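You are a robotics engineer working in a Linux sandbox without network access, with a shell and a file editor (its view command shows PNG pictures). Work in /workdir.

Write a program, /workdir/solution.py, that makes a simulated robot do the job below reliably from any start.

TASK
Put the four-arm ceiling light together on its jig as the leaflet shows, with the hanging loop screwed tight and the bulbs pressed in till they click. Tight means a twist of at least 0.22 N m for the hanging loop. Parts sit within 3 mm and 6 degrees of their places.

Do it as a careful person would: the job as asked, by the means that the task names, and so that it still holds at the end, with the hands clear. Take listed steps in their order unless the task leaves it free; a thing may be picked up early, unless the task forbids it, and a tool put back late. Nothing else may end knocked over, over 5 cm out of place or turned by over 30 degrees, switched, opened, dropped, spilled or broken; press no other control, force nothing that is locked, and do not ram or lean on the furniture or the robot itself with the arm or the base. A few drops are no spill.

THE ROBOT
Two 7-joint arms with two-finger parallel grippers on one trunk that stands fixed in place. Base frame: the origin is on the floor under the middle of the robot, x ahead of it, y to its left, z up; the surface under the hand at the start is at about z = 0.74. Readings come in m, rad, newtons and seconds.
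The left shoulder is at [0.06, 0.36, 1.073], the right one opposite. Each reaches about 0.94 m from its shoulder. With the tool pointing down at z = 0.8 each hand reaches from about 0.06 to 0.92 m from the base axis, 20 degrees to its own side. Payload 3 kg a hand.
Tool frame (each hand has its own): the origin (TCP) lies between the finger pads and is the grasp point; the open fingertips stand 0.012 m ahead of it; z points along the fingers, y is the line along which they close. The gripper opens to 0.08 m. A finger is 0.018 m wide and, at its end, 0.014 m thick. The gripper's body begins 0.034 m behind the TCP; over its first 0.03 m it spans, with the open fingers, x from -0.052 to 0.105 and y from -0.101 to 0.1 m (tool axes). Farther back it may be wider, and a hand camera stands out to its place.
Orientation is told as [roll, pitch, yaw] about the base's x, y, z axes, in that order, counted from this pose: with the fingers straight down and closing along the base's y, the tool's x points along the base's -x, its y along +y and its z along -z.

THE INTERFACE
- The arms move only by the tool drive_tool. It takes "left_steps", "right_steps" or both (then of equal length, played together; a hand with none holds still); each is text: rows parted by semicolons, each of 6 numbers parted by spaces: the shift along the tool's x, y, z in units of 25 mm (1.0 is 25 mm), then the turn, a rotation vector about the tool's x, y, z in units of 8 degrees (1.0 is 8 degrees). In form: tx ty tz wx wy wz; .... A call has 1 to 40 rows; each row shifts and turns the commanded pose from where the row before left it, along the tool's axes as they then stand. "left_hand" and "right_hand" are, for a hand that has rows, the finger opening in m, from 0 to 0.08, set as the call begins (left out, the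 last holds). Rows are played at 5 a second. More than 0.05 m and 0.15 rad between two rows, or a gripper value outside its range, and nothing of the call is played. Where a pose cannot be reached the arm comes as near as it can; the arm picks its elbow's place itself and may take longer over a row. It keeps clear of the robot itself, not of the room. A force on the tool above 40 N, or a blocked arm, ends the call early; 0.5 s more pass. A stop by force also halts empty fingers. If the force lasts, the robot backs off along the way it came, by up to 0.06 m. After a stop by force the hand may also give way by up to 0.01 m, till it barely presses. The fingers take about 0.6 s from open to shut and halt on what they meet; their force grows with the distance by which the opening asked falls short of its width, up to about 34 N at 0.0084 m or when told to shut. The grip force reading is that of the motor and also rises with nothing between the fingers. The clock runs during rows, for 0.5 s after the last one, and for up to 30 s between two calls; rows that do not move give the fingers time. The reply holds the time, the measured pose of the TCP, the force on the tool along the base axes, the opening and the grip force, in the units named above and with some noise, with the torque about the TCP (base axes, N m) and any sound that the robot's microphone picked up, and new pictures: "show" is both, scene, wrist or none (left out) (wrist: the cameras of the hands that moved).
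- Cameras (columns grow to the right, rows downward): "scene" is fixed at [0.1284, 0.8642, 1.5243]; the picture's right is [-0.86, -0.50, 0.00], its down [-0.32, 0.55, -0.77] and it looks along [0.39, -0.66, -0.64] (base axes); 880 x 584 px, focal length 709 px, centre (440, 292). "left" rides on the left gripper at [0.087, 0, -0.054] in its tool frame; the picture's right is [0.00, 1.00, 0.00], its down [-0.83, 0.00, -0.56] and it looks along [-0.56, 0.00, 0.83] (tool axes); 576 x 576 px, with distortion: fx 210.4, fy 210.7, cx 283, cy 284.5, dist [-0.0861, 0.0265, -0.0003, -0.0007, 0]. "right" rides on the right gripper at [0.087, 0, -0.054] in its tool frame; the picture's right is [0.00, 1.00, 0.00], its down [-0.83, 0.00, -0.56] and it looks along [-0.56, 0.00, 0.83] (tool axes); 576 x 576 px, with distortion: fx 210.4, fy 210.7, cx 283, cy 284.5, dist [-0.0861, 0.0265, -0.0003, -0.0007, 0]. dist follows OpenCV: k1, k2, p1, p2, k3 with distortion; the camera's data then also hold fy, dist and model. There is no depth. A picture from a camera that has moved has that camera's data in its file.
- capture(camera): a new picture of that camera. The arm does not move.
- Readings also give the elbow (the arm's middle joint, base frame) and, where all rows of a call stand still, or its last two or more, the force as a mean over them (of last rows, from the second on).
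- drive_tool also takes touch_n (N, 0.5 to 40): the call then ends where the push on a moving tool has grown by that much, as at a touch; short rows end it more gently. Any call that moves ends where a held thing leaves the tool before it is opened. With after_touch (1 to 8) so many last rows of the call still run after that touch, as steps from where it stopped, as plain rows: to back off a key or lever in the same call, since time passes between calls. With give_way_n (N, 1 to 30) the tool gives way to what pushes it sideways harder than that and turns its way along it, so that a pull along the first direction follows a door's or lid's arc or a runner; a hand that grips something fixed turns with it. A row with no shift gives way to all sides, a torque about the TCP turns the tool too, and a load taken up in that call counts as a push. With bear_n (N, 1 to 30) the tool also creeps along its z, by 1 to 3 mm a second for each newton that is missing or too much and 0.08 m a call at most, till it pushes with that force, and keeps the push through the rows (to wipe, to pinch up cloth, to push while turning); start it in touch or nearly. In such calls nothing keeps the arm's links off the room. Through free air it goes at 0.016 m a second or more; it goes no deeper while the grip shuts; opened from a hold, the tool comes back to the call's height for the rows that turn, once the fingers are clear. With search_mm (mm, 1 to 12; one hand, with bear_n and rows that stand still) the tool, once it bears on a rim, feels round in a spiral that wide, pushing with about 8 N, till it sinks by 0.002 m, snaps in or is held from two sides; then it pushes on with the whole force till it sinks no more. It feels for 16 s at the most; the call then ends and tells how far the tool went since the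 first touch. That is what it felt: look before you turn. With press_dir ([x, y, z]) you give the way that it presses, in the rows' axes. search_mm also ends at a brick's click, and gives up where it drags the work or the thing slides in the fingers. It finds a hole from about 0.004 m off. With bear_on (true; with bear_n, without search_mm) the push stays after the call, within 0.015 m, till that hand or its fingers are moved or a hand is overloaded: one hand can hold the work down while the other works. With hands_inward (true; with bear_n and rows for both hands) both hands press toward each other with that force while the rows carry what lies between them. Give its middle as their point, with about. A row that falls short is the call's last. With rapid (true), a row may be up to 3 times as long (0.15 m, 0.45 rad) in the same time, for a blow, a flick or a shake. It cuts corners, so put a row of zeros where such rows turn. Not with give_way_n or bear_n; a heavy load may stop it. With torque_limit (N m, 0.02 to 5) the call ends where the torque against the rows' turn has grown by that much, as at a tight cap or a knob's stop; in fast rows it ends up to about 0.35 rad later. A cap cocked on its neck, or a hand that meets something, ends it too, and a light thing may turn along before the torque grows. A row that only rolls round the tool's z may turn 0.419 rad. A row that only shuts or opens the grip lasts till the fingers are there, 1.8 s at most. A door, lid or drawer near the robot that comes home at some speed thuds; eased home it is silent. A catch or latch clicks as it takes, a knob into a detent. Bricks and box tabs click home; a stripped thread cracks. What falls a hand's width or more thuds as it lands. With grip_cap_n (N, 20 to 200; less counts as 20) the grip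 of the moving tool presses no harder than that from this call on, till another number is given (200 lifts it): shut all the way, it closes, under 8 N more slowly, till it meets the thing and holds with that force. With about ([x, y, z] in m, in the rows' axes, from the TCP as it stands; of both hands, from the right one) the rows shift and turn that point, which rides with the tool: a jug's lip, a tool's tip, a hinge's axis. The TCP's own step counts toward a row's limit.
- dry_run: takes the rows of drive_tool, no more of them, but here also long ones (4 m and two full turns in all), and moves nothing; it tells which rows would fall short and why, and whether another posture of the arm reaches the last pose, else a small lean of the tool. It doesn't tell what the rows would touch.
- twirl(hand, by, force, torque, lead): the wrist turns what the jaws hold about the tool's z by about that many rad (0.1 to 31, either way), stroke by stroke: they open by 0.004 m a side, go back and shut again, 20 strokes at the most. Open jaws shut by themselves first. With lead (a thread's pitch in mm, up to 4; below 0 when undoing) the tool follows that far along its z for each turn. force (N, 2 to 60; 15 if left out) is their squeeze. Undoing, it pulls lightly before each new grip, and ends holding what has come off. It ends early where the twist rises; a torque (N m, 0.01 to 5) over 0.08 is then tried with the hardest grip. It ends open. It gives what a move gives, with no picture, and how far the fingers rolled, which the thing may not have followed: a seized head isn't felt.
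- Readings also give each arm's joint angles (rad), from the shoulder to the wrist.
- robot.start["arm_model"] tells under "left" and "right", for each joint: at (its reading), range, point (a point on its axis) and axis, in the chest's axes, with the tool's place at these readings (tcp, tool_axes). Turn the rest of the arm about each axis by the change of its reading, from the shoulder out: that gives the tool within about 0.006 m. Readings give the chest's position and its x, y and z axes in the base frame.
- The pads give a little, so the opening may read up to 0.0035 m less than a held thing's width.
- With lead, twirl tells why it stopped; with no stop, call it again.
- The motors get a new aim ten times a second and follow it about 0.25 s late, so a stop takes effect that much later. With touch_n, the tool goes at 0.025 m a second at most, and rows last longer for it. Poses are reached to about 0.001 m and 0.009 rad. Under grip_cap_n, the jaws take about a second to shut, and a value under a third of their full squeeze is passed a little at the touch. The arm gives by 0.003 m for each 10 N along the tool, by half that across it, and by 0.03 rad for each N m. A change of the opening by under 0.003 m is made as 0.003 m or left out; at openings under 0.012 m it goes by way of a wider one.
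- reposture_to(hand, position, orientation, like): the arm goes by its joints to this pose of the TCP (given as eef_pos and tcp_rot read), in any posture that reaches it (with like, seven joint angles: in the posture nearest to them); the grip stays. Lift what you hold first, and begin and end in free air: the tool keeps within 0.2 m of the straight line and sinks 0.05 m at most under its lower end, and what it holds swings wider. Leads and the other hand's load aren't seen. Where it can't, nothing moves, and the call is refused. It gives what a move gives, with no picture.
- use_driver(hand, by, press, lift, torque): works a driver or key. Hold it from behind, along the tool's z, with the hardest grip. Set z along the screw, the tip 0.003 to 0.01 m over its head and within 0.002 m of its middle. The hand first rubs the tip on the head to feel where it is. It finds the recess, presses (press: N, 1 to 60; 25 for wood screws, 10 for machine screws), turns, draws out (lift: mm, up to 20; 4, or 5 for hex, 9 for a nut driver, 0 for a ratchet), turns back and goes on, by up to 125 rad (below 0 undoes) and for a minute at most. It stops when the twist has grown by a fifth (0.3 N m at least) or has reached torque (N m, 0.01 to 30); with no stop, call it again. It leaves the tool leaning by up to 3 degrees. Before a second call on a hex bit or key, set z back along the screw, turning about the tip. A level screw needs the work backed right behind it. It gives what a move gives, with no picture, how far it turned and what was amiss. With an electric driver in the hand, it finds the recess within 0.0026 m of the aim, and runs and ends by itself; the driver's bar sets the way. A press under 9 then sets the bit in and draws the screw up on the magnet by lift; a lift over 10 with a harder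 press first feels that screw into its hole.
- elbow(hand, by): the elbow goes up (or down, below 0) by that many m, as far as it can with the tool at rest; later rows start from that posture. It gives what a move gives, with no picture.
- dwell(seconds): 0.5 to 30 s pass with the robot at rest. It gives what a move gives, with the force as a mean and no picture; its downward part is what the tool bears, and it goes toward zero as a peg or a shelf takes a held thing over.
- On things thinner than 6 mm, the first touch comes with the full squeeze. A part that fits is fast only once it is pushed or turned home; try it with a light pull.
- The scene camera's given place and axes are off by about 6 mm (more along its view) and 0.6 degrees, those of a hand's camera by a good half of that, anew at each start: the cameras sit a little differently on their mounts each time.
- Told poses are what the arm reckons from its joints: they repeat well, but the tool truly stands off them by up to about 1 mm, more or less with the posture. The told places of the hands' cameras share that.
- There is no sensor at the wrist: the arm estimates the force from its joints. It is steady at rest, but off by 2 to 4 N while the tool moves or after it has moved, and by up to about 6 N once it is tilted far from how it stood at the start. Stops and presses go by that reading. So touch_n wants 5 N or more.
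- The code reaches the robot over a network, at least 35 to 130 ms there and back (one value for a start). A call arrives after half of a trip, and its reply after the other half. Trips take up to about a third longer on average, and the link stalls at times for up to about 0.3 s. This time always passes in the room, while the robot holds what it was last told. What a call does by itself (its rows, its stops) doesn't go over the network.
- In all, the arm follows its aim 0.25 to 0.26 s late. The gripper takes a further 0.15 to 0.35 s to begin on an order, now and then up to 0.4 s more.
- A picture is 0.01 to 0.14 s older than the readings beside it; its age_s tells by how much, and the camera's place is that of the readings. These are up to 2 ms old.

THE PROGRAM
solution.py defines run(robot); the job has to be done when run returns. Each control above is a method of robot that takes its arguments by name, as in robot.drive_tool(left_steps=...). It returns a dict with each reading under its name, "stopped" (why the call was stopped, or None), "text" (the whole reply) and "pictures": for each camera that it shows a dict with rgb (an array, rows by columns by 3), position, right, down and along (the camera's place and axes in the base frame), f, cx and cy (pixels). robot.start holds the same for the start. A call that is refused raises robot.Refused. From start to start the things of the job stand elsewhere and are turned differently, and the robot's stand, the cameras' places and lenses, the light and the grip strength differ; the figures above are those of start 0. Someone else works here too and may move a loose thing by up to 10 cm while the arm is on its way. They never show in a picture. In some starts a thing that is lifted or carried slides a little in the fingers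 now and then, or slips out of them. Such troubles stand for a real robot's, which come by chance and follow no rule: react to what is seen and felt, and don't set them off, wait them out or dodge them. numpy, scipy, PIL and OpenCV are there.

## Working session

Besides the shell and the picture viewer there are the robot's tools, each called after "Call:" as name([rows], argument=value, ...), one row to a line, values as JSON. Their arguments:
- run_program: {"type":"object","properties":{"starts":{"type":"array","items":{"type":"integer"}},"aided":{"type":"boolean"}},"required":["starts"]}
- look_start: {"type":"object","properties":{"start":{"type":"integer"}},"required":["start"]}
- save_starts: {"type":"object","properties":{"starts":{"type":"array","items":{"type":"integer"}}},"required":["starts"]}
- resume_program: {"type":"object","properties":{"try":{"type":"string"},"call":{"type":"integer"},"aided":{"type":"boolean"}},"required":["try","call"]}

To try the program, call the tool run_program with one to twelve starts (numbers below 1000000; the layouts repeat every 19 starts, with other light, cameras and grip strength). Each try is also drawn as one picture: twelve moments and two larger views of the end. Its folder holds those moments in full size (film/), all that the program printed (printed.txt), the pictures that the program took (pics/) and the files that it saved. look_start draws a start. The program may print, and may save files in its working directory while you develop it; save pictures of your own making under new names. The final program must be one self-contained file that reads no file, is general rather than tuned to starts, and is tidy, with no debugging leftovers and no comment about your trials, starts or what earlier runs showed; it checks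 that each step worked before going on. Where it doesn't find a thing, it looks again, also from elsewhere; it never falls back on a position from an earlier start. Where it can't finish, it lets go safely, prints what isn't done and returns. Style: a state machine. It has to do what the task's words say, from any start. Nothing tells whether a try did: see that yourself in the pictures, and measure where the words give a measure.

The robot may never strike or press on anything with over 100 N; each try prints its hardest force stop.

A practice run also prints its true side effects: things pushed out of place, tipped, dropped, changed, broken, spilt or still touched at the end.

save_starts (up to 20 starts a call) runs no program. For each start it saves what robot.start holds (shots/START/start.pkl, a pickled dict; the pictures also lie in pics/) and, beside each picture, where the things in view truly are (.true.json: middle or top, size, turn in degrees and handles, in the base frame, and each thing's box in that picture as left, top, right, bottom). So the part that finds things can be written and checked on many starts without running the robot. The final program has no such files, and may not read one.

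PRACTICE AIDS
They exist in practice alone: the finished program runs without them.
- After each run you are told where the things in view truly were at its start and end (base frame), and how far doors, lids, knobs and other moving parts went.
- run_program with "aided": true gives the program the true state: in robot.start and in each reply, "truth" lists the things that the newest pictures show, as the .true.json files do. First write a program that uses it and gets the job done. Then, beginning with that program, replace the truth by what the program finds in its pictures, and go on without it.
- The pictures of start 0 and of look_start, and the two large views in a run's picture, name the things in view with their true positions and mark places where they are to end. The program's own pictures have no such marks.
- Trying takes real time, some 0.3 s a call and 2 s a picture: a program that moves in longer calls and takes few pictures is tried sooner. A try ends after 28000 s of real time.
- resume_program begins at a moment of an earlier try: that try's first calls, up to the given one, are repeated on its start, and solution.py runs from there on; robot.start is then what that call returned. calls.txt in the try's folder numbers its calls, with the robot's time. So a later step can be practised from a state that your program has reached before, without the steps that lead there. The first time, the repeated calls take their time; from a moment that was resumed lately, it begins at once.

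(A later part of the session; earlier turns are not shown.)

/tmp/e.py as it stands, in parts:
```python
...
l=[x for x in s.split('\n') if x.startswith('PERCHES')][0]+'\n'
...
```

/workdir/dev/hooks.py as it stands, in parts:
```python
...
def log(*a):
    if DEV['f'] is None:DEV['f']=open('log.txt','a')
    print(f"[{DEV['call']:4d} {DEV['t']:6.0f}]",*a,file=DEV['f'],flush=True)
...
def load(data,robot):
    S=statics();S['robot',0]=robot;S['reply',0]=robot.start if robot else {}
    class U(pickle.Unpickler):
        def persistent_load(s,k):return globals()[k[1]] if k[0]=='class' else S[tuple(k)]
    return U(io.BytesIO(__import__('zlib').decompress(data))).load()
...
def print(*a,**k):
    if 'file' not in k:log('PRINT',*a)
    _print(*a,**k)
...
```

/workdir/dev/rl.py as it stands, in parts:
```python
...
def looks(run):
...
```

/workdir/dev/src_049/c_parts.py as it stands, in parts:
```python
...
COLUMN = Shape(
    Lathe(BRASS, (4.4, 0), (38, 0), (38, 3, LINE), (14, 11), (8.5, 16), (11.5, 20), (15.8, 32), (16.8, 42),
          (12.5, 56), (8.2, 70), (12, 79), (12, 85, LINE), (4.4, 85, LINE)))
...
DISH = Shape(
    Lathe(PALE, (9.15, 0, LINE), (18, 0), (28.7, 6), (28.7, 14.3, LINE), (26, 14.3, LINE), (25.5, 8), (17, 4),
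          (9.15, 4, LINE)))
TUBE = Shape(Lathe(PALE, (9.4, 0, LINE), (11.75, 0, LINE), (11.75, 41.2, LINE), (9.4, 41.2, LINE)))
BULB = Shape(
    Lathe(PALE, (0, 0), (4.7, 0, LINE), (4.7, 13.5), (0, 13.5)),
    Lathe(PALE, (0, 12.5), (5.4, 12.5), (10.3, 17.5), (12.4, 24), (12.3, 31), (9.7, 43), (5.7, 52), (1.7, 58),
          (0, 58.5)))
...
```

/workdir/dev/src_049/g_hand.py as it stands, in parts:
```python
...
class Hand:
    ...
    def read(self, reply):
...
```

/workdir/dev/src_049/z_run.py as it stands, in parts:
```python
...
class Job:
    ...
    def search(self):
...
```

```bash
cd /workdir && cat > dev/acc2.py <<'E'
import sys,glob,pickle,re,math,numpy as np
np.set_printoptions(precision=1,suppress=True,linewidth=200,sign=' ')
for a in sys.argv[1:]:
  for d in sorted(glob.glob(f'/workdir/runs/{a}*')):
    f=open(d+'/looks.pkl','rb');T={}
    while True:
        try:r=pickle.load(f)
        except EOFError:break
        T[r['call']]=r['truth']
    L=open(d+'/log.txt').read().split('\n')
    first=lambda pat:next((int(l[1:5]) for l in L if re.search(pat,l)),None)
    m=re.search(r'JIG \[ *([-\d.]+) +([-\d.]+)',open(d+'/log.txt').read())
    hub=np.array([round(float(m[1])/50)*50,round((float(m[2])-30)/50)*50+30])/1e3
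    marks=[first('MOVE.*COLUMN.*SEAT'),first(r'\] SCREW'),first('MOVE.*DISH.*SEAT'),first('MOVE.*TUBE.*SEAT'),first('MOVE.*BULB.*SEAT'),10**6]
    s=d.split('/')[-1][:3]+' '+d.split('start')[1]
    for c in marks:
        if c is None:continue
        st={}
        for k in sorted(T):
            if k>c+3:break
            for t in T[k]:
                v=np.array(t['centre'][:2])-hub
                if 'arm' in t['name'] and abs(t['centre'][2]-.812)<.002 and np.linalg.norm(v)<.08:st[int(math.atan2(v[1],v[0])//(math.pi/2))]=(t['yaw']%90)-45
        s+=' | '+' '.join('%2d'%st.get(q,9) for q in (-2,-1,0,1))
    last={}
    for k in sorted(T)[-6:]:
        for t in T[k]:
            v=np.array(t['centre'][:2])-hub;q=int(math.atan2(v[1],v[0])//(math.pi/2));u=np.array([math.cos((q+.5)*math.pi/2),math.sin((q+.5)*math.pi/2)])
            if 'dish' in t['name'] and t['centre'][2]>.8:last[q]=np.linalg.norm(v-.115*u)*1e3
    print(s,'| dish',np.array([last.get(q,0) for q in (-2,-1,0,1)]))
E
echo "arms yaw err: before column | before screw | after tighten | after dishes | after tubes | end"; python dev/acc2.py 034 048 049
```

```text
arms yaw err: before column | before screw | after tighten | after dishes | after tubes | end
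034 57 |  0  0  0  0 |  0  0  0  0 | -1 -1 -1 -1 | -1 -1 -1 -1 | -1 -1 -1 -1 | -1 -1  0 -1 | dish [ 1.4  0.4  1.5  1.5]
034 58 |  0  0  0  0 |  0  0  0  0 |  0  0 -1  0 |  0  0 -1 -1 |  0  0 -1 -1 |  0  0 -1 -1 | dish [ 0.8  0.4  2.9  2.1]
034 60 |  0  0 -1  0 |  0  0 -1  0 | -1 -1 -1 -1 | -1 -1 -1 -1 | -1 -1 -1 -1 | -1 -1 -2 -2 | dish [ 2.4  1.7  3.   2.9]
034 61 |  0  0  0 -1 |  0  0  0 -1 |  0 -1  0 -1 |  0 -1  0 -1 | -1  0  0 -1 |  0  0  1 -1 | dish [ 1.4  1.   0.8  2.9]
034 62 |  0  0  0  0 |  0  0  0  0 |  0  0 -1  0 |  0  0 -1  0 |  0  0 -1  0 |  0  0 -1  0 | dish [ 0.8  1.8  1.7  0.8]
034 64 |  1  0  0  0 |  1  0  1  0 |  0 -1  0  0 |  0 -1  0  0 |  0 -1  0  0 |  0 -1  0 -1 | dish [ 0.4  0.8  1.7  2.1]
034 65 |  0  0  0  0 |  0  0  0  0 |  0 -1  0 -1 |  0 -1  0 -1 |  0 -1  0 -1 |  0  0  0 -1 | dish [ 1.4  0.4  0.8  3. ]
034 66 |  0  0  0  0 |  0  0  0  0 | -1  0  0 -1 | -1  0  0 -1 | -1  0  0 -1 | -1  0  0 -1 | dish [ 1.4  1.5  1.   2.1]
034 67 |  0  0  0  0 |  0  0  0  0 |  0  0  0  0 |  0  0  0  0 |  0  0  0  0 |  0  1  0  0 | dish [ 0.8  2.1  1.7  1.5]
034 69 |  0  0  0  0 |  0  0  0  0 |  0 -1 -1 -1 |  0 -1 -1 -1 |  0  0 -1 -1 |  0 -1 -1 -1 | dish [ 0.4  2.1  2.1  2.1]
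034 70 |  0  0  0  0 |  0  0  0  0 | -1  0  0 -1 |  0  0  0 -1 |  0  0  0  0 |  0  0  0  0 | dish [ 0.4  0.4  1.7  0.4]
034 71 |  0  0  0  0 |  0  0  0  0 | -1 -1  0  0 | -1 -1  0  0 | -1 -1  0  0 | -1 -1  0  0 | dish [ 1.4  0.8  1.   1.5]
048 124 |  1  0  0  0 |  1  0  0  0 |  0 -1  0  0 |  0 -1  0  1 |  0 -1  0  1 | -1  0  0  1 | dish [ 0.8  0.8  0.8  2.3]
048 125 |  1  0  0  0 |  1  0  0  0 |  0 -1  0 -1 |  0 -1  0 -1 |  0 -1  0 -1 |  1  0  0 -1 | dish [ 1.4  0.8  0.8  2.9]
048 126 |  0  0  0  2 |  0  0  0  2 | -1  0  0  0 | -1 -2  0 -1 | -1 -1  0 -1 | -1 -1  0 -1 | dish [ 1.4  1.5  1.   2.9]
048 127 |  0  0  0  0 |  0  0  0  0 |  0  0 -1 -1 |  1  0  0 -2 |  1  0  0 -2 | dish [ 0.4  1.5  1.7  3.5]
049 128 |  0 -1  0 -1 |  0 -1  0 -1 |  0 -1  0 -2 |  0 -1  0 -1 |  0 -1  0 -1 |  0 -1  0 -2 | dish [ 0.4  1.5  0.8  3. ]
049 129 |  0  0  0  0 |  0  0  0  0 | -1 -1  0  0 | -1  0  0  0 |  0  0  0  0 |  0  0  0  0 | dish [ 0.4  0.8  1.5  1.4]
049 130 |  0  1  0  0 |  0  1  0  0 | -1 -1  0 -1 | -1 -1  0 -1 | -1  0  0 -1 | -1 -1 -1 -1 | dish [ 0.8  0.8  0.8  2.9]
049 131 |  0  0  0  0 |  0  0  0  0 | -1 -1  0 -1 | -1 -1  0 -1 | -1 -1 -1 -1 | -1 -1 -1 -2 | dish [ 1.5  1.5  0.8  3.5]
049 132 |  0  0  0  0 |  0  0  0  0 | -1 -1 -1  0 | -1 -1  0  0 | -1 -1  0  0 | -1  0  0 -1 | dish [ 2.1  0.8  1.   1.5]
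049 133 |  0  0  0  0 |  0  0  0  0 | -1 -1  0 -1 | -1 -1  0 -1 | -1 -1  0  0 |  0  0 -1  0 | dish [ 0.4  0.8  2.1  1.4]
049 134 |  0  0  0  0 |  0  0  0  0 |  0  0  0  0 |  0 -1  0  0 |  0 -1  0  0 |  0 -1  0  0 | dish [ 1.4  1.4  1.   0.8]
049 135 |  0  0  0  0 |  0  0  0  0 |  0  0  0  0 | -1  0  0  0 | -1  0  0  0 |  0  1  0  0 | dish [ 0.8  1.5  0.8  2.1]
049 136 |  0  0  0  0 |  0  0  0  0 |  0  0  0  0 |  0  0  0  0 |  0  0  0  0 | -1  0  0  0 | dish [ 1.5  0.8  1.   1.7]
049 137 |  0  0  0  0 |  0  0  0  0 |  0  0  0 -1 |  0  0 -1 -1 | -1  0 -1  0 |  0  0 -1 -1 | dish [ 0.4  0.8  2.1  3. ]
049 138 |  0  0  0  0 |  0  0  0  0 |  0 -1  0  0 |  0 -1  0  0 |  0 -1  0  0 |  0  0 -1  0 | dish [ 0.8  0.8  3.   0.8]
049 146 |  0  0  0  0 |  0  0  0  0 |  0  0 -1 -1 |  0  0 -1 -1 |  0  0 -1  0 | -1  0  0 -1 | dish [ 0.8  1.4  0.8  1.7]
```

```bash
cd /workdir; ls; ls dev | head -100; wc -l src/*.py; cat src/z_run.py
```

```text
dev
pics
runs
shots
solution.py
src
start0
a.png
acc.py
acc2.py
b.png
both.sh
build.py
c.png
cal1.pkl
cal10.pkl
cal11.pkl
cal12.pkl
cal13.pkl
cal14.pkl
cal15.pkl
cal16.pkl
cal17.pkl
cal18.pkl
cal19.pkl
cal2.pkl
cal3.pkl
cal4.pkl
cal5.pkl
cal6.pkl
cal7.pkl
cal8.pkl
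cal9.pkl
cam.py
clutter1.pkl
clutter10.pkl
clutter11.pkl
clutter12.pkl
clutter13.pkl
clutter14.pkl
clutter15.pkl
clutter16.pkl
clutter17.pkl
clutter18.pkl
clutter19.pkl
clutter2.pkl
clutter3.pkl
clutter4.pkl
clutter5.pkl
clutter6.pkl
clutter7.pkl
clutter8.pkl
clutter9.pkl
col.pkl
dev.sh
dims.py
dr.sh
drops.py
e1.py
ed.py
env.py
faults.txt
found1.pkl
found10.pkl
found11.pkl
found12.pkl
found13.pkl
found14.pkl
found15.pkl
found16.pkl
found17.pkl
found18.pkl
found19.pkl
found2.pkl
found3.pkl
found4.pkl
found5.pkl
found6.pkl
found7.pkl
found8.pkl
found9.pkl
gaps.py
hooks.py
last.py
lg.sh
lib0.py
m0.png
m1.png
m2.png
m3.png
m4.png
mont.py
o1
o2
resume.txt
rl.py
src_025
src_026
src_027
src_029
src_030
src_032
src_034
src_041
src_043
src_046
src_047
   104 src/a_head.py
   176 src/b_solids.py
    73 src/c_parts.py
   194 src/d_view.py
   114 src/e_fit.py
   321 src/f_find.py
   168 src/g_hand.py
   255 src/h_space.py
   409 src/i_plan.py
   246 src/j_bench.py
   585 src/z_run.py
  2645 total


# ------------------------------------------------------- the state machine

class State(enum.Enum):
    SURVEY = "look over the whole bench"
    SEARCH = "look round one spot for what has moved or fallen"
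    CHOOSE = "plan the next move"
    APPROACH = "go over a part and measure it"
    GRASP = "take it"
    DRAG = "drag it into the open, if it cannot be taken where it lies"
    HAND_OVER = "pass a dish that lay upside down to the other hand"
    CARRY = "bring it over its goal"
    SET_DOWN = "put it on the bench"
    INSERT = "line it up and lower it onto its seat"
    PRESS = "press a bulb till it clicks"
    RELEASE = "let go and see that it sits"
    PUSH_HOME = "press a bulb that has not clicked yet with a fingertip"
    SCREW = "run the loop down its thread"
    TIGHTEN = "tighten it"
    INSPECT = "look the finished light over"
    FINISH = "clear the hands and report"
    DONE = "done"


# Poses of the left hand (x, y, z, yaw, pitch) from which the bench is looked over, and those of a second look.
SURVEYS = [[(0.45, 0.52, 1.04, 0, 0), (0.58, 0.68, 1.06, 0, 0), (0.70, 0.50, 1.03, -80, 0), (0.70, 0.32, 1.03, -160, 0),
            (0.66, 0.10, 1.03, 70, 0), (0.76, 0.32, 1.04, 0, -15), (0.50, 0.20, 0.98, 0, -30), (0.48, 0.14, 1.0, 0, 10)],
           [(0.42, 0.62, 1.0, -30, 0), (0.62, 0.56, 1.03, -130, 0), (0.74, 0.42, 1.04, -40, 0), (0.72, 0.16, 1.03, -90, 0),
            (0.56, 0.24, 1.0, -170, 0), (0.62, 0.02, 1.03, 0, 0), (0.50, 0.30, 1.0, 80, 0), (0.40, 0.30, 1.0, 0, 0)]]
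BENCH_LOW, BENCH_HIGH = np.array([0.21, -0.82]), np.array([1.0, 0.68])
RING_GRIP = 44.7 * MM   # the height of the tool over the loop's foot while it turns the ring
RING_OPENING = 46 * MM  # the opening at which the fingers pass the ring however it is turned
TIGHT = 0.44        # N m, with room for the error of the reading
PRISED = 9 * MM     # the opening at which the ring has had all the twist that the grip can give


def unseen_terrain():
    """What is kept clear of before the bench has been seen."""
    ahead = np.arange(MAP_LOW[0], MAP_HIGH[0] - CELL / 2, CELL)
    heights = np.interp(ahead, [0.58, 0.64, 0.82, 0.88], [0.16, 0.25, 0.25, 0.28])
    return Terrain(np.repeat(heights[:, None], round((MAP_HIGH[1] - MAP_LOW[1]) / CELL), 1), [])


class Job:
    """Each state is a method that returns the next state."""

    def __init__(self, robot):
        self.robot = robot
        self.hands = [Hand(robot, side) for side in SIDES]
        self.bench = None
        self.calibrated = set()
        self.move = None        # the move under way
        self.hold = None        # the pose of the held part in the tool frame
        self.spot = None        # where to search
        self.searched = []      # the spots that have been searched since the last move
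        self.screwer = None
        self.idle_twist = 0.0
        self.counts = collections.Counter()

    def run(self, state=State.SURVEY):
        while state is not State.DONE:
            self.counts[state] += 1
            try:
                state = getattr(self, state.name.lower())()
            except self.robot.Refused as refusal:
                print(f"Not done: the robot refused a call in the step '{state.value}': {refusal}")
                state = State.DONE if state is State.FINISH else State.FINISH

    # ---- moving

    def terrain(self):
        if self.bench is None:
            return unseen_terrain()
        return self.bench.terrain() if self.hold is None else self.bench.terrain(self.move.thing)

    def follow_route(self, hand, end, opening=None):
        ends = round(hand.width, 3), round(hand.width if opening is None else opening, 3)
        near = np.vstack([finger_points(width) for width in np.linspace(*ends, math.ceil(np.ptp(ends) / 0.025) + 1)])
        laden = self.hold is not None and hand is self.move.hand
        if laden:
            near = np.vstack([near, apply(self.hold, self.move.thing.shape.points[::2])])
        terrain = self.terrain()
        path = route(hand.chain, hand.aim, end, terrain, near)
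        if path is None:
            return False
        if laden:
            path = skirting(hand, path, terrain, near, self.bench.jig.middle)
            arrived = hand.drive(lowered(hand, path, terrain, near), stride=0.022)
        else:
            arrived = hand.drive(path, opening=opening)
        hand.way_back = path[-2::-1] if arrived else []
        return arrived

    def park(self, hand):
        if hand.parked:
            return
        if not self.follow_route(hand, hand.parking):
            hand.drive(hand.way_back or [shifted(hand.aim, Z * 0.05)])
            self.follow_route(hand, hand.parking)
        if hand.parked:
            hand.straighten()

    def travel(self, hand, end, opening=None):
        """Takes a hand to a pose by a safe route, while the other one waits aside."""
        for other in self.hands:
            if other is not hand or hand.twisted and self.hold is None:
                self.park(other)
        return self.follow_route(hand, end, opening)

    def views_from(self, hand, tools):
        return [hand.look() for tool in tools if self.travel(hand, tool, 0.08)]

    def still_holds(self):
        hand = self.move.hand
        if hand.stopped and "left the tool" in hand.stopped:
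            hand.drive([], rest=4)
        return hand.width > 0.8 * MM

    def dropped(self):
        """Sets off the search for a part that has left the fingers."""
        hand, thing = self.move.hand, self.move.thing
        self.spot, self.hold = np.r_[apply(hand.tool @ self.hold, thing.shape.middle)[:2], BENCH], None
        print(f"The {NAMES[thing.shape]} slipped out of the fingers.")
        self.bench.forget(thing)
        hand.rise(0.04)
        return State.SEARCH

    def shoved(self):
        """Sets off the search for a part that the fingers have met but not taken."""
        self.move.hand.failures.append(self.move.tool)
        self.spot = self.move.thing.middle
        self.bench.forget(self.move.thing)
        return State.SEARCH

    def put_back(self):
        """Gives up a move with the part in the fingers: it returns to where it lay."""
        move = self.move
        move.hand.failures += [move.tool, move.goal @ inverse(self.hold)]
        move.goal, move.seat, move.missed = move.thing.place, None, move.seat
        return State.CARRY

    # ---- looking

    def survey(self):
        seen = {hand: [] for hand in self.hands}
        for poses in SURVEYS:
            for hand in sorted(self.hands, key=lambda hand: hand.parked):
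                seen[hand] += self.views_from(hand, [hand.mirrored(*spot) for spot in poses])
                if hand not in self.calibrated and (mount := calibrate(seen[hand])) is not None:
                    hand.mount = mount
                    self.calibrated.add(hand)
            views = sum(seen.values(), [])
            if self.bench is None:
                jigs, _ = find(views, {JIG: 1}, BENCH_LOW, BENCH_HIGH)
                if not jigs:
                    continue
                self.bench = Bench(*jigs)
            self.bench.update(views, BENCH_LOW, BENCH_HIGH)
            self.bench.clutter, self.bench.bare = map_clutter(views, self.bench.things)
            self.spot = self.bench.next_hint(self.searched)
            if len(self.calibrated) == 2 and (self.spot is not None or not self.bench.missing_parts()):
                break
        if self.bench is None:
            return State.FINISH
        return State.CHOOSE if self.spot is None else State.SEARCH

    def search(self):
        views = []
        for spot, count, reach in ((self.spot, 3, 0.17), (np.r_[self.spot[:2], BENCH], 6, 0.3)):
            hand, tools = viewpoints(self.hands, spot, self.terrain(), count)
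            views += self.views_from(hand, [tool for tool in tools if all(np.abs(tool - v.tool).max() > 0.02 for v in views)])
            low, high = np.maximum(self.spot[:2] - reach, BENCH_LOW), np.minimum(self.spot[:2] + reach, BENCH_HIGH)
            self.bench.update(views, low, high)
            if not self.bench.missing_parts():
                return State.CHOOSE
        self.searched.append(self.spot)
        self.spot = self.bench.next_hint(self.searched)
        if self.spot is not None and len(self.searched) % 3:
            return State.SEARCH
        if len(self.searched) < 7 and self.counts[State.SURVEY] < 8:
            return State.SURVEY
        self.bench.trust_hints()
        return State.CHOOSE

    def choose(self):
        seats = self.bench.open_seats()
        if not self.bench.loop_seat.fast and (not seats or ORDER.index(seats[0].shape) > ORDER.index(LOOP)):
            return State.SCREW if self.counts[State.SCREW] < 7 else State.FINISH
        if any(self.counts[seat] < 3 for seat in self.bench.unclicked()):
            return State.PUSH_HOME
        if not seats:
            return State.INSPECT if self.counts[State.INSPECT] < 2 else State.FINISH
        if self.counts[State.CHOOSE] > 120:
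            return State.FINISH
        self.move = self.bench.clearing_move(self.hands) or self.bench.fitting_move(self.hands, self.bench.loose(seats[0].shape))
        if self.move.thing is None:
            self.counts["no move"] += 1
            return State.SURVEY if self.counts["no move"] < 2 else State.FINISH
        self.searched, self.bench.hints = [], []
        return State.APPROACH

    # ---- taking a part

    def approach(self):
        move = self.move
        hand, thing, planned = move.hand, move.thing, move.thing.place
        if not self.travel(hand, move.grip.backed_off(move.tool, HOVER), move.grip.opening):
            hand.failures.append(move.tool)
            self.park(hand)
            return State.CHOOSE
        view = hand.look()
        near = [other for other in self.bench.loose() if other is not thing and apart(other.middle, thing.middle) < 0.1]
        support = self.bench.support(thing, [view], thing.rest.ways(planned, 3 * MM))
        unsure = not isinstance(move.grip, Drag) if support is None else support < SHOWN     # a drag feels its way
        if unsure or self.bench.recheck([view], near):
            self.spot = thing.middle
            hand.failures += [move.tool] * unsure
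            return State.SEARCH
        swung = np.linalg.norm(turn_vector((inverse(planned) @ thing.place)[:3, :3]))
        if apart(thing.middle, apply(planned, thing.shape.middle)) > 5 * MM or swung > 12 * DEG:
            return State.CHOOSE
        move.tool = move.grip.follow(move.tool, planned, thing.place)
        return State.DRAG if isinstance(move.grip, Drag) else State.GRASP

    def drag(self):
        move = self.move
        hand = move.hand
        hand.drive([shifted(move.tool, Z * 0.012)], stride=0.012)
        if hand.lower(shifted(move.tool, -Z * 0.013), touch=5) > MM:
            hand.drive([shifted(hand.aim, -Z * 1.8 * MM)], rest=2)
            hand.drive([shifted(hand.aim, (move.goal - move.thing.place)[:3, 3] * [1, 1, 0])], stride=0.0025, touch_n=15)
        hand.rise(0.05)
        return self.shoved()

    def grasp(self):
        move = self.move
        hand, grip = move.hand, move.grip
        hand.drive([grip.backed_off(move.tool, HOVER - 0.012)], stride=0.012)
        reached = hand.lower(move.tool) < 3 * MM
        if reached:
            hand.grip(0)
        exact = not (grip.aside or grip.skew or isinstance(grip, Pinch))
        if not reached or hand.width < 1.5 * MM or exact and abs(hand.width - grip.width + MM) > 3 * MM:
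            hand.grip(grip.opening)
            hand.drive([grip.backed_off(move.tool, HOVER)], stride=0.012)
            return self.shoved()
        self.hold = inverse(hand.tool) @ move.thing.place
        if exact:
            self.hold[1, 3] -= apply(self.hold, grip.point)[1]
        slide = way_out(hand, move.thing, self.terrain())
        if slide.any():
            hand.drive([shifted(hand.aim, Z * 4 * MM + slide * share) for share in (0, 1)], stride=0.006)
        if self.still_holds():
            hand.rise(0.035 if move.thing.place[2, 3] < BENCH + 0.03 else 0.06, rest=1)
        if not self.still_holds():
            return self.dropped()
        return State.HAND_OVER if move.taker else State.CARRY

    def hand_over(self):
        move = self.move
        giver, taker = move.hand, move.taker
        waiting = {hand: hand.mirrored(0.5, 0.2, 1.1, 90) for hand in self.hands}
        facing = {hand: hand.mirrored(0.5, 0.1, 1.1, 90, 90) @ pose(rotation=turn(Z * 45 * DEG)) for hand in self.hands}
        met = self.travel(giver, waiting[giver]) and self.follow_route(taker, waiting[taker], 0.08)
        met = met and giver.drive([facing[giver], shifted(facing[giver], -Y * 0.1 * giver.outward)], stride=0.022)
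        if met:
            self.hold[1, 3] -= apply(self.hold, DISH.middle)[1]
            self.measure_hold(giver.look())
            dish = giver.tool @ self.hold
            rotation = turn(turn_onto(facing[taker][:3, 2], -dish[:3, 2])) @ facing[taker][:3, :3]
            tool = pose(apply(dish, inverse(HANDED_OVER)[:3, 3]), rotation)
            met = taker.drive([facing[taker], tool @ pose(-Z * 0.04)]) and taker.drive([tool], stride=0.004, rest=1, touch_n=7)
        if met:
            taker.grip(0)
            met = abs(taker.width - 56.4 * MM) < 4 * MM
        if met:
            giver.grip(0.08)
            self.hold = HANDED_OVER.copy()
            self.move = Move(0, move.thing, taker, STANDING_GRIPS[DISH][0], move.goal @ inverse(self.hold), move.goal)
            move.thing.rest, move.thing.place = UPRIGHT[DISH], move.goal
        else:
            taker.grip(0.08)
        for hand in (giver, taker) if met else (taker, giver):
            if hand.tool[2, 2] > -0.9:
                hand.drive([hand.aim @ pose(-Z * 0.06), waiting[hand]], stride=0.022)
        if not self.still_holds():
            return self.dropped()
        return State.CARRY if met else self.put_back()

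    def carry(self):
        move = self.move
        above = ENTRY[move.thing.shape] + 0.018 if move.seat else 0.03
        end = shifted(move.goal @ inverse(self.hold), Z * above)
        arrived = self.travel(move.hand, end)
        if not arrived and self.still_holds():
            arrived = self.travel(move.hand, end)
        if not self.still_holds():
            return self.dropped()
        if arrived:
            return State.INSERT if move.seat else State.SET_DOWN
        if move.goal is not move.thing.place:
            return self.put_back()
        self.travel(move.hand, shifted(move.tool, Z * 0.04))    # where it was taken, however it now sits in the fingers
        move.goal = move.hand.tool @ self.hold
        move.goal[2, 3] -= apply(move.goal, move.thing.shape.points)[:, 2].min() - BENCH
        return State.SET_DOWN

    def measure_hold(self, view):
        """Measures how the part sits in the fingers.  Tells whether the view shows it there."""
        shape, fits = self.move.thing.shape, []
        for off, swing in [(1, 0), (4, 0)] + [(2, swing) for swing in (-20, -10, 10, 20) if shape is ARM]:
            start = pose(rotation=turn(Y * swing * DEG)) @ self.hold
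            ways = shifts(X * off * MM, Y * 0.4 * MM, Z * off * MM) + turns(np.zeros(3), Y * off * 2.5 * DEG, X * 0.6 * DEG)
            ways += turns(start[:3, 3], start[:3, 2] * off * 1.5 * DEG) if shape in (ARM, LOOP) else []
            fits.append(measure(shape, start, [view], ways, [(JIG, self.bench.jig.place)], carried=True))
            if fits[-1][1] > SHOWN and shape is not ARM:    # much of an arm looks right even when it has swung
                break
        hold, support = max(fits, key=lambda fit: fit[1])
        if support > SHOWN:
            self.hold = hold
        return support > SHOWN

    def tool_for(self, goal):
        """The pose of the tool that puts the held part upright at a goal."""
        if self.move.thing.shape is ARM:
            return goal @ inverse(self.hold)
        tool = self.move.hand.tool
        part = tool @ self.hold
        return shifted(turned_about(tool, turn_onto(part[:3, 2], Z), part[:3, 3]), goal[:3, 3] - part[:3, 3])

    # ---- putting it down

    def set_down(self):
        move = self.move
        hand, thing = move.hand, move.thing
        tool, view = move.goal @ inverse(self.hold), hand.look()
        if stands(move.goal) and not move.grip.aside and self.measure_hold(view):
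            tool = self.tool_for(move.goal)
        hand.drive([pose(np.r_[tool[:2, 3], hand.aim[2, 3]], tool[:3, :3])], stride=0.012)
        hand.lower(shifted(tool, -Z * 4 * MM), touch=5)
        if not self.still_holds():
            return self.dropped()
        place = hand.tool @ self.hold
        hand.grip(min(hand.width + 16 * MM, 0.08))
        self.hold = None
        hand.drive([move.grip.backed_off(hand.aim, HOVER)], stride=0.012)
        thing.rest, thing.place = resting(thing.shape, place)
        thing.set_aside += 1
        support = self.bench.support(thing, [hand.look()], thing.rest.ways(thing.place, 5 * MM))
        shown = support is not None and support > SHOWN
        self.spot = move.missed.place[:3, 3] if shown and move.missed else thing.middle
        return State.CHOOSE if shown and not move.missed else State.SEARCH

    def measure_seat(self, seat, views, others):
        """Where the views show a seat to be, by the jig or the part under it; or None."""
        base = seat.under.part if seat.under else self.bench.jig
        nominal = seat.under.place if seat.under else base.place
        ways = shifts(X * MM, Y * MM, Z * 0.3 * MM) + turns(self.bench.jig.middle, Z * 0.4 * DEG)
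        others = others + around([thing for thing in self.bench.things if thing not in (base, seat.part, self.move.thing)],
                                 seat.place[:3, 3])
        place, support = measure(base.shape, nominal, views, ways, others)
        return place @ inverse(nominal) @ seat.place if support > SHOWN else None

    def line_up(self):
        """Brings the held part just over its entry.  Returns the pose of the tool with the part on its seat."""
        move = self.move
        hand, shape, tool = move.hand, move.thing.shape, None
        for above in (7 * MM, 4 * MM, 4 * MM):
            view = hand.look()
            if not self.still_holds() or not self.measure_hold(view):
                return None
            goal = self.measure_seat(move.seat, [view], [(shape, view.tool @ self.hold)])
            move.goal = move.goal if goal is None else pose(goal[:3, 3], (goal if shape is ARM else move.goal)[:3, :3])
            before, tool = tool, self.tool_for(move.goal)
            swung = angle_between(tool[:3, 2], hand.tool[:3, 2]) > 5 * DEG
            if swung and crowding(tool[None], self.terrain(), seats=move.goal[None, :3, 3])[0] == np.inf:
                return None
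            over = shifted(tool, Z * (ENTRY[shape] + above))
            if apart(over[:3, 3], hand.tool[:3, 3]) > 2 * MM or over[2, 3] > hand.tool[2, 3]:
                hand.drive([pose(np.r_[over[:2, 3], max(over[2, 3], hand.aim[2, 3])], over[:3, :3])], stride=0.006)
            hand.lower(over)
            if before is not None and np.linalg.norm((tool - before)[:3, 3]) < 1.5 * MM:
                break
        return tool

    def insert(self):
        move = self.move
        hand, shape = move.hand, move.thing.shape
        hand.heard_click = False
        seated = 5 * MM if shape is BULB else 2.5 * MM      # a bulb stands higher till it clicks
        on_rim = max(ENTRY[shape] - 5 * MM, seated)
        for _ in range(3):
            tool = self.line_up()
            if tool is None:
                break
            gap = self.sink(tool)
            if gap > on_rim and self.still_holds():
                gap = self.sink(tool)
            if gap > on_rim and self.still_holds():
                tool = self.feel_for_entry(tool)
            if gap > seated and self.still_holds():
                gap = self.sink(tool, touch=10)
            if not self.still_holds():
                return State.RELEASE
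            if gap < LET_GO[shape] and (shape is not ARM or self.hangs_level()):
                return State.PRESS if shape is BULB else State.RELEASE
            hand.rise(ENTRY[shape] + 0.012 - gap)
        return self.put_back() if self.still_holds() else self.dropped()

    def hangs_level(self):
        """Whether the held arm is level.  One whose hook has missed the pocket has swung in the fingers."""
        hand = self.move.hand
        self.measure_hold(hand.look())
        return angle_between(Z, (hand.tool @ self.hold)[:3, 2]) < 4 * DEG

    def sink(self, tool, touch=7):
        """Lowers the held part till it touches.  Tells how far the tool then stands above a pose."""
        return self.move.hand.lower(shifted(tool, -Z * 4 * MM), touch) - 4 * MM

    def feel_for_entry(self, tool):
        """Feels round for the entry with a part that stands on its rim.  Returns the corrected pose of the tool."""
        hand = self.move.hand
        hand.drive([], rest=2, bear_n=8, search_mm=4, press_dir=(-Z @ hand.tool[:3, :3]).tolist())
        hand.aim = hand.tool
        if self.move.thing.shape is ARM and hand.tool[2, 3] < tool[2, 3] + 0.01:
            hand.drive([shifted(tool, Z * 3 * MM)], stride=0.004)   # its pocket leaves the outer end free to swing
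            return tool
        return pose(np.r_[hand.tool[:2, 3], tool[2, 3]], tool[:3, :3])

    def push_for_click(self, hand, seat):
        """Pushes down in short steps till a click is heard or the force is all that a bulb can need."""
        for _ in range(10):
            if hand.heard_click or hand.force[2] > 31:
                break
            if not hand.drive([shifted(hand.aim, -Z * 2 * MM)], stride=0.002, rest=2):
                break
        hand.drive([hand.tool], stride=0.004)
        seat.fast = hand.heard_click

    def press(self):
        self.push_for_click(self.move.hand, self.move.seat)
        return State.RELEASE

    def release(self):
        move = self.move
        hand, thing, seat = move.hand, move.thing, move.seat
        place, self.hold = hand.tool @ self.hold, None
        hand.grip(RING_OPENING if thing.shape is LOOP else hand.width + 15 * MM)
        hand.rise(0.045)
        view = hand.look()
        goal = self.measure_seat(seat, [view], [(thing.shape, seat.place)])
        place = seat.turned_like(move.goal if goal is None else goal, place)
        if self.bench.sits(thing, seat, place, [view]):
            return State.CHOOSE
        print(f"The {NAMES[thing.shape]} is not seen on its seat.")
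        self.spot = thing.middle
        return State.SEARCH

    def push_home(self):
        seat = min(self.bench.unclicked(), key=lambda seat: self.counts[seat])
        self.counts[seat] += 1
        hand, tool = plan_pushing(self.hands, apply(seat.part.place, Z * BULB_TIP), self.bench.terrain(seat.part))
        if not self.travel(hand, shifted(tool, Z * 0.03), 0):
            return State.CHOOSE
        hand.heard_click = False
        if abs(hand.lower(shifted(tool, -Z * 5 * MM)) - 5 * MM) < 4 * MM:
            self.push_for_click(hand, seat)
        hand.rise(0.05)
        return State.CHOOSE

    # ---- the hanging loop

    def measure_loop(self, view):
        """Finds how high the loop stands on its thread, and how its ring is turned."""
        loop = self.bench.loop_seat.part
        others = around([thing for thing in self.bench.things if thing is not loop], loop.middle)
        ways = shifts(X * MM, Y * MM, Z * 3 * MM) + turns(loop.place[:3, 3], Z * 8 * DEG)
        starts = [loop.place @ pose(rotation=turn(Z * yaw)) for yaw in YAWS[:12]]
        place, support = max((measure(LOOP, start, [view], ways, others) for start in starts), key=lambda fit: fit[1])
        if support > SHOWN:
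            loop.place = place

    def screw(self):
        loop = self.bench.loop_seat.part
        ring = np.r_[self.bench.jig.place[:2, 3], loop.place[2, 3] + RING_GRIP]
        lowest = BENCH + HUB_TOP + COLUMN_TOP + RING_GRIP
        hand, last = plan_screwing(self.hands, ring, self.bench.terrain(loop))
        self.screwer = hand

        def over_ring():
            ahead = (heading(loop.place[:3, 0]) - last) % math.pi
            return ahead, pose(np.r_[loop.place[:2, 3], ring[2]], tool_rotation(last + ahead))

        if not self.travel(hand, shifted(over_ring()[1], Z * 0.05), RING_OPENING):
            return State.CHOOSE
        self.measure_loop(hand.look())
        ahead, tool = over_ring()
        hand.spin(wrap(yaw_of(hand.aim) - last - math.pi / 2) + math.pi / 2 - ahead, 0.3)
        hand.drive([shifted(tool, Z * 0.03)], stride=0.012)
        hand.lower(tool)
        for _ in range(22):
            self.idle_twist = hand.torque[2]
            hand.grip(0)
            if not 2.5 * MM < hand.width < 8 * MM:
                break
            if not self.stroke(hand, ahead):
                return State.TIGHTEN
            hand.grip(RING_OPENING)
            hand.spin(-math.pi, 0.4, rest=1)
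            hand.settle()
            tool = shifted(tool, -Z * min(PITCH * ahead / (2 * math.pi), tool[2, 3] - lowest))
            ahead = math.pi
            hand.drive([pose(tool[:3, 3], tool_rotation(last + ahead))], stride=0.004)
        hand.grip(RING_OPENING)
        hand.rise(0.05)
        return State.CHOOSE

    def stroke(self, hand, angle):
        """Turns the loop on by an angle.  Tells whether it still runs freely: a tight ring prises the fingers apart."""
        width = hand.width
        for _ in range(3):
            before = yaw_of(hand.tool)
            ended = hand.spin(angle, 0.2, torque_limit=0.28)
            if ended or hand.width > width + MM:
                return hand.width < width + MM
            angle -= abs(wrap(yaw_of(hand.tool) - before))
        return False

    def tighten(self):
        hand, seat = self.screwer, self.bench.loop_seat
        loop, home = seat.part, seat.place[2, 3] - THREAD
        for _ in range(14):
            hand.spin(0.05, 0.02, rest=3)
            twist, prised = hand.torque[2], hand.width > PRISED
            if twist - self.idle_twist > TIGHT or prised or hand.stopped:
                break
        loop.place = pose(np.r_[loop.place[:2, 3], home], turn(Z * yaw_of(hand.tool)))
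        hand.drive([], rest=4, opening=RING_OPENING)
        twist -= hand.torque[2]
        hand.rise(0.045)
        self.measure_loop(hand.look())
        if twist > (0.24 if prised else 0.32) and loop.place[2, 3] - home < 2.5 * MM:
            seat.offset, seat.fast = shifted(seat.offset, -Z * THREAD), True
        return State.CHOOSE

    # ---- the end

    def inspect(self):
        jig = self.bench.jig
        hand, tools = viewpoints(self.hands, jig.middle, self.terrain(), 5)
        views = self.views_from(hand, tools)
        self.bench.support(jig, views, jig.rest.ways(jig.place, MM))
        for seat in self.bench.seats:
            if not self.bench.sits(seat.part, seat, seat.turned_like(seat.place, seat.part.place), views):
                print(f"A {NAMES[seat.shape]} is not seen in its place.")
                self.spot = seat.part.middle
                self.bench.forget(seat.part)
        return State.SEARCH if self.bench.open_seats() else State.FINISH

    def finish(self):
        if self.hold is not None:
            hand = self.move.hand
            hand.lower(pose(np.r_[hand.aim[:2, 3], BENCH + 0.012], hand.aim[:3, :3]), touch=5)
            hand.grip(self.move.grip.opening)
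            self.hold = None
            hand.rise(HOVER)
        for hand in self.hands:
            self.park(hand)
        for hand in self.hands:
            self.follow_route(hand, hand.mirrored(0.45, 0.25, 1.15))
        if self.bench is None:
            print("Not done: the jig was not found, so nothing was put together.")
            return State.DONE
        undone = [f"{count} x {NAMES[shape]} not fitted"
                  for shape, count in collections.Counter(seat.shape for seat in self.bench.open_seats()).items()]
        undone += ["the hanging loop is not tight"] * (not self.bench.loop_seat.fast)
        undone += ["a bulb was not heard to click"] * len(self.bench.unclicked())
        print("Not done: " + "; ".join(undone) + "." if undone else "The light is put together.")
        return State.DONE


def run(robot):
    cv2.setNumThreads(1)
    Job(robot).run()
```

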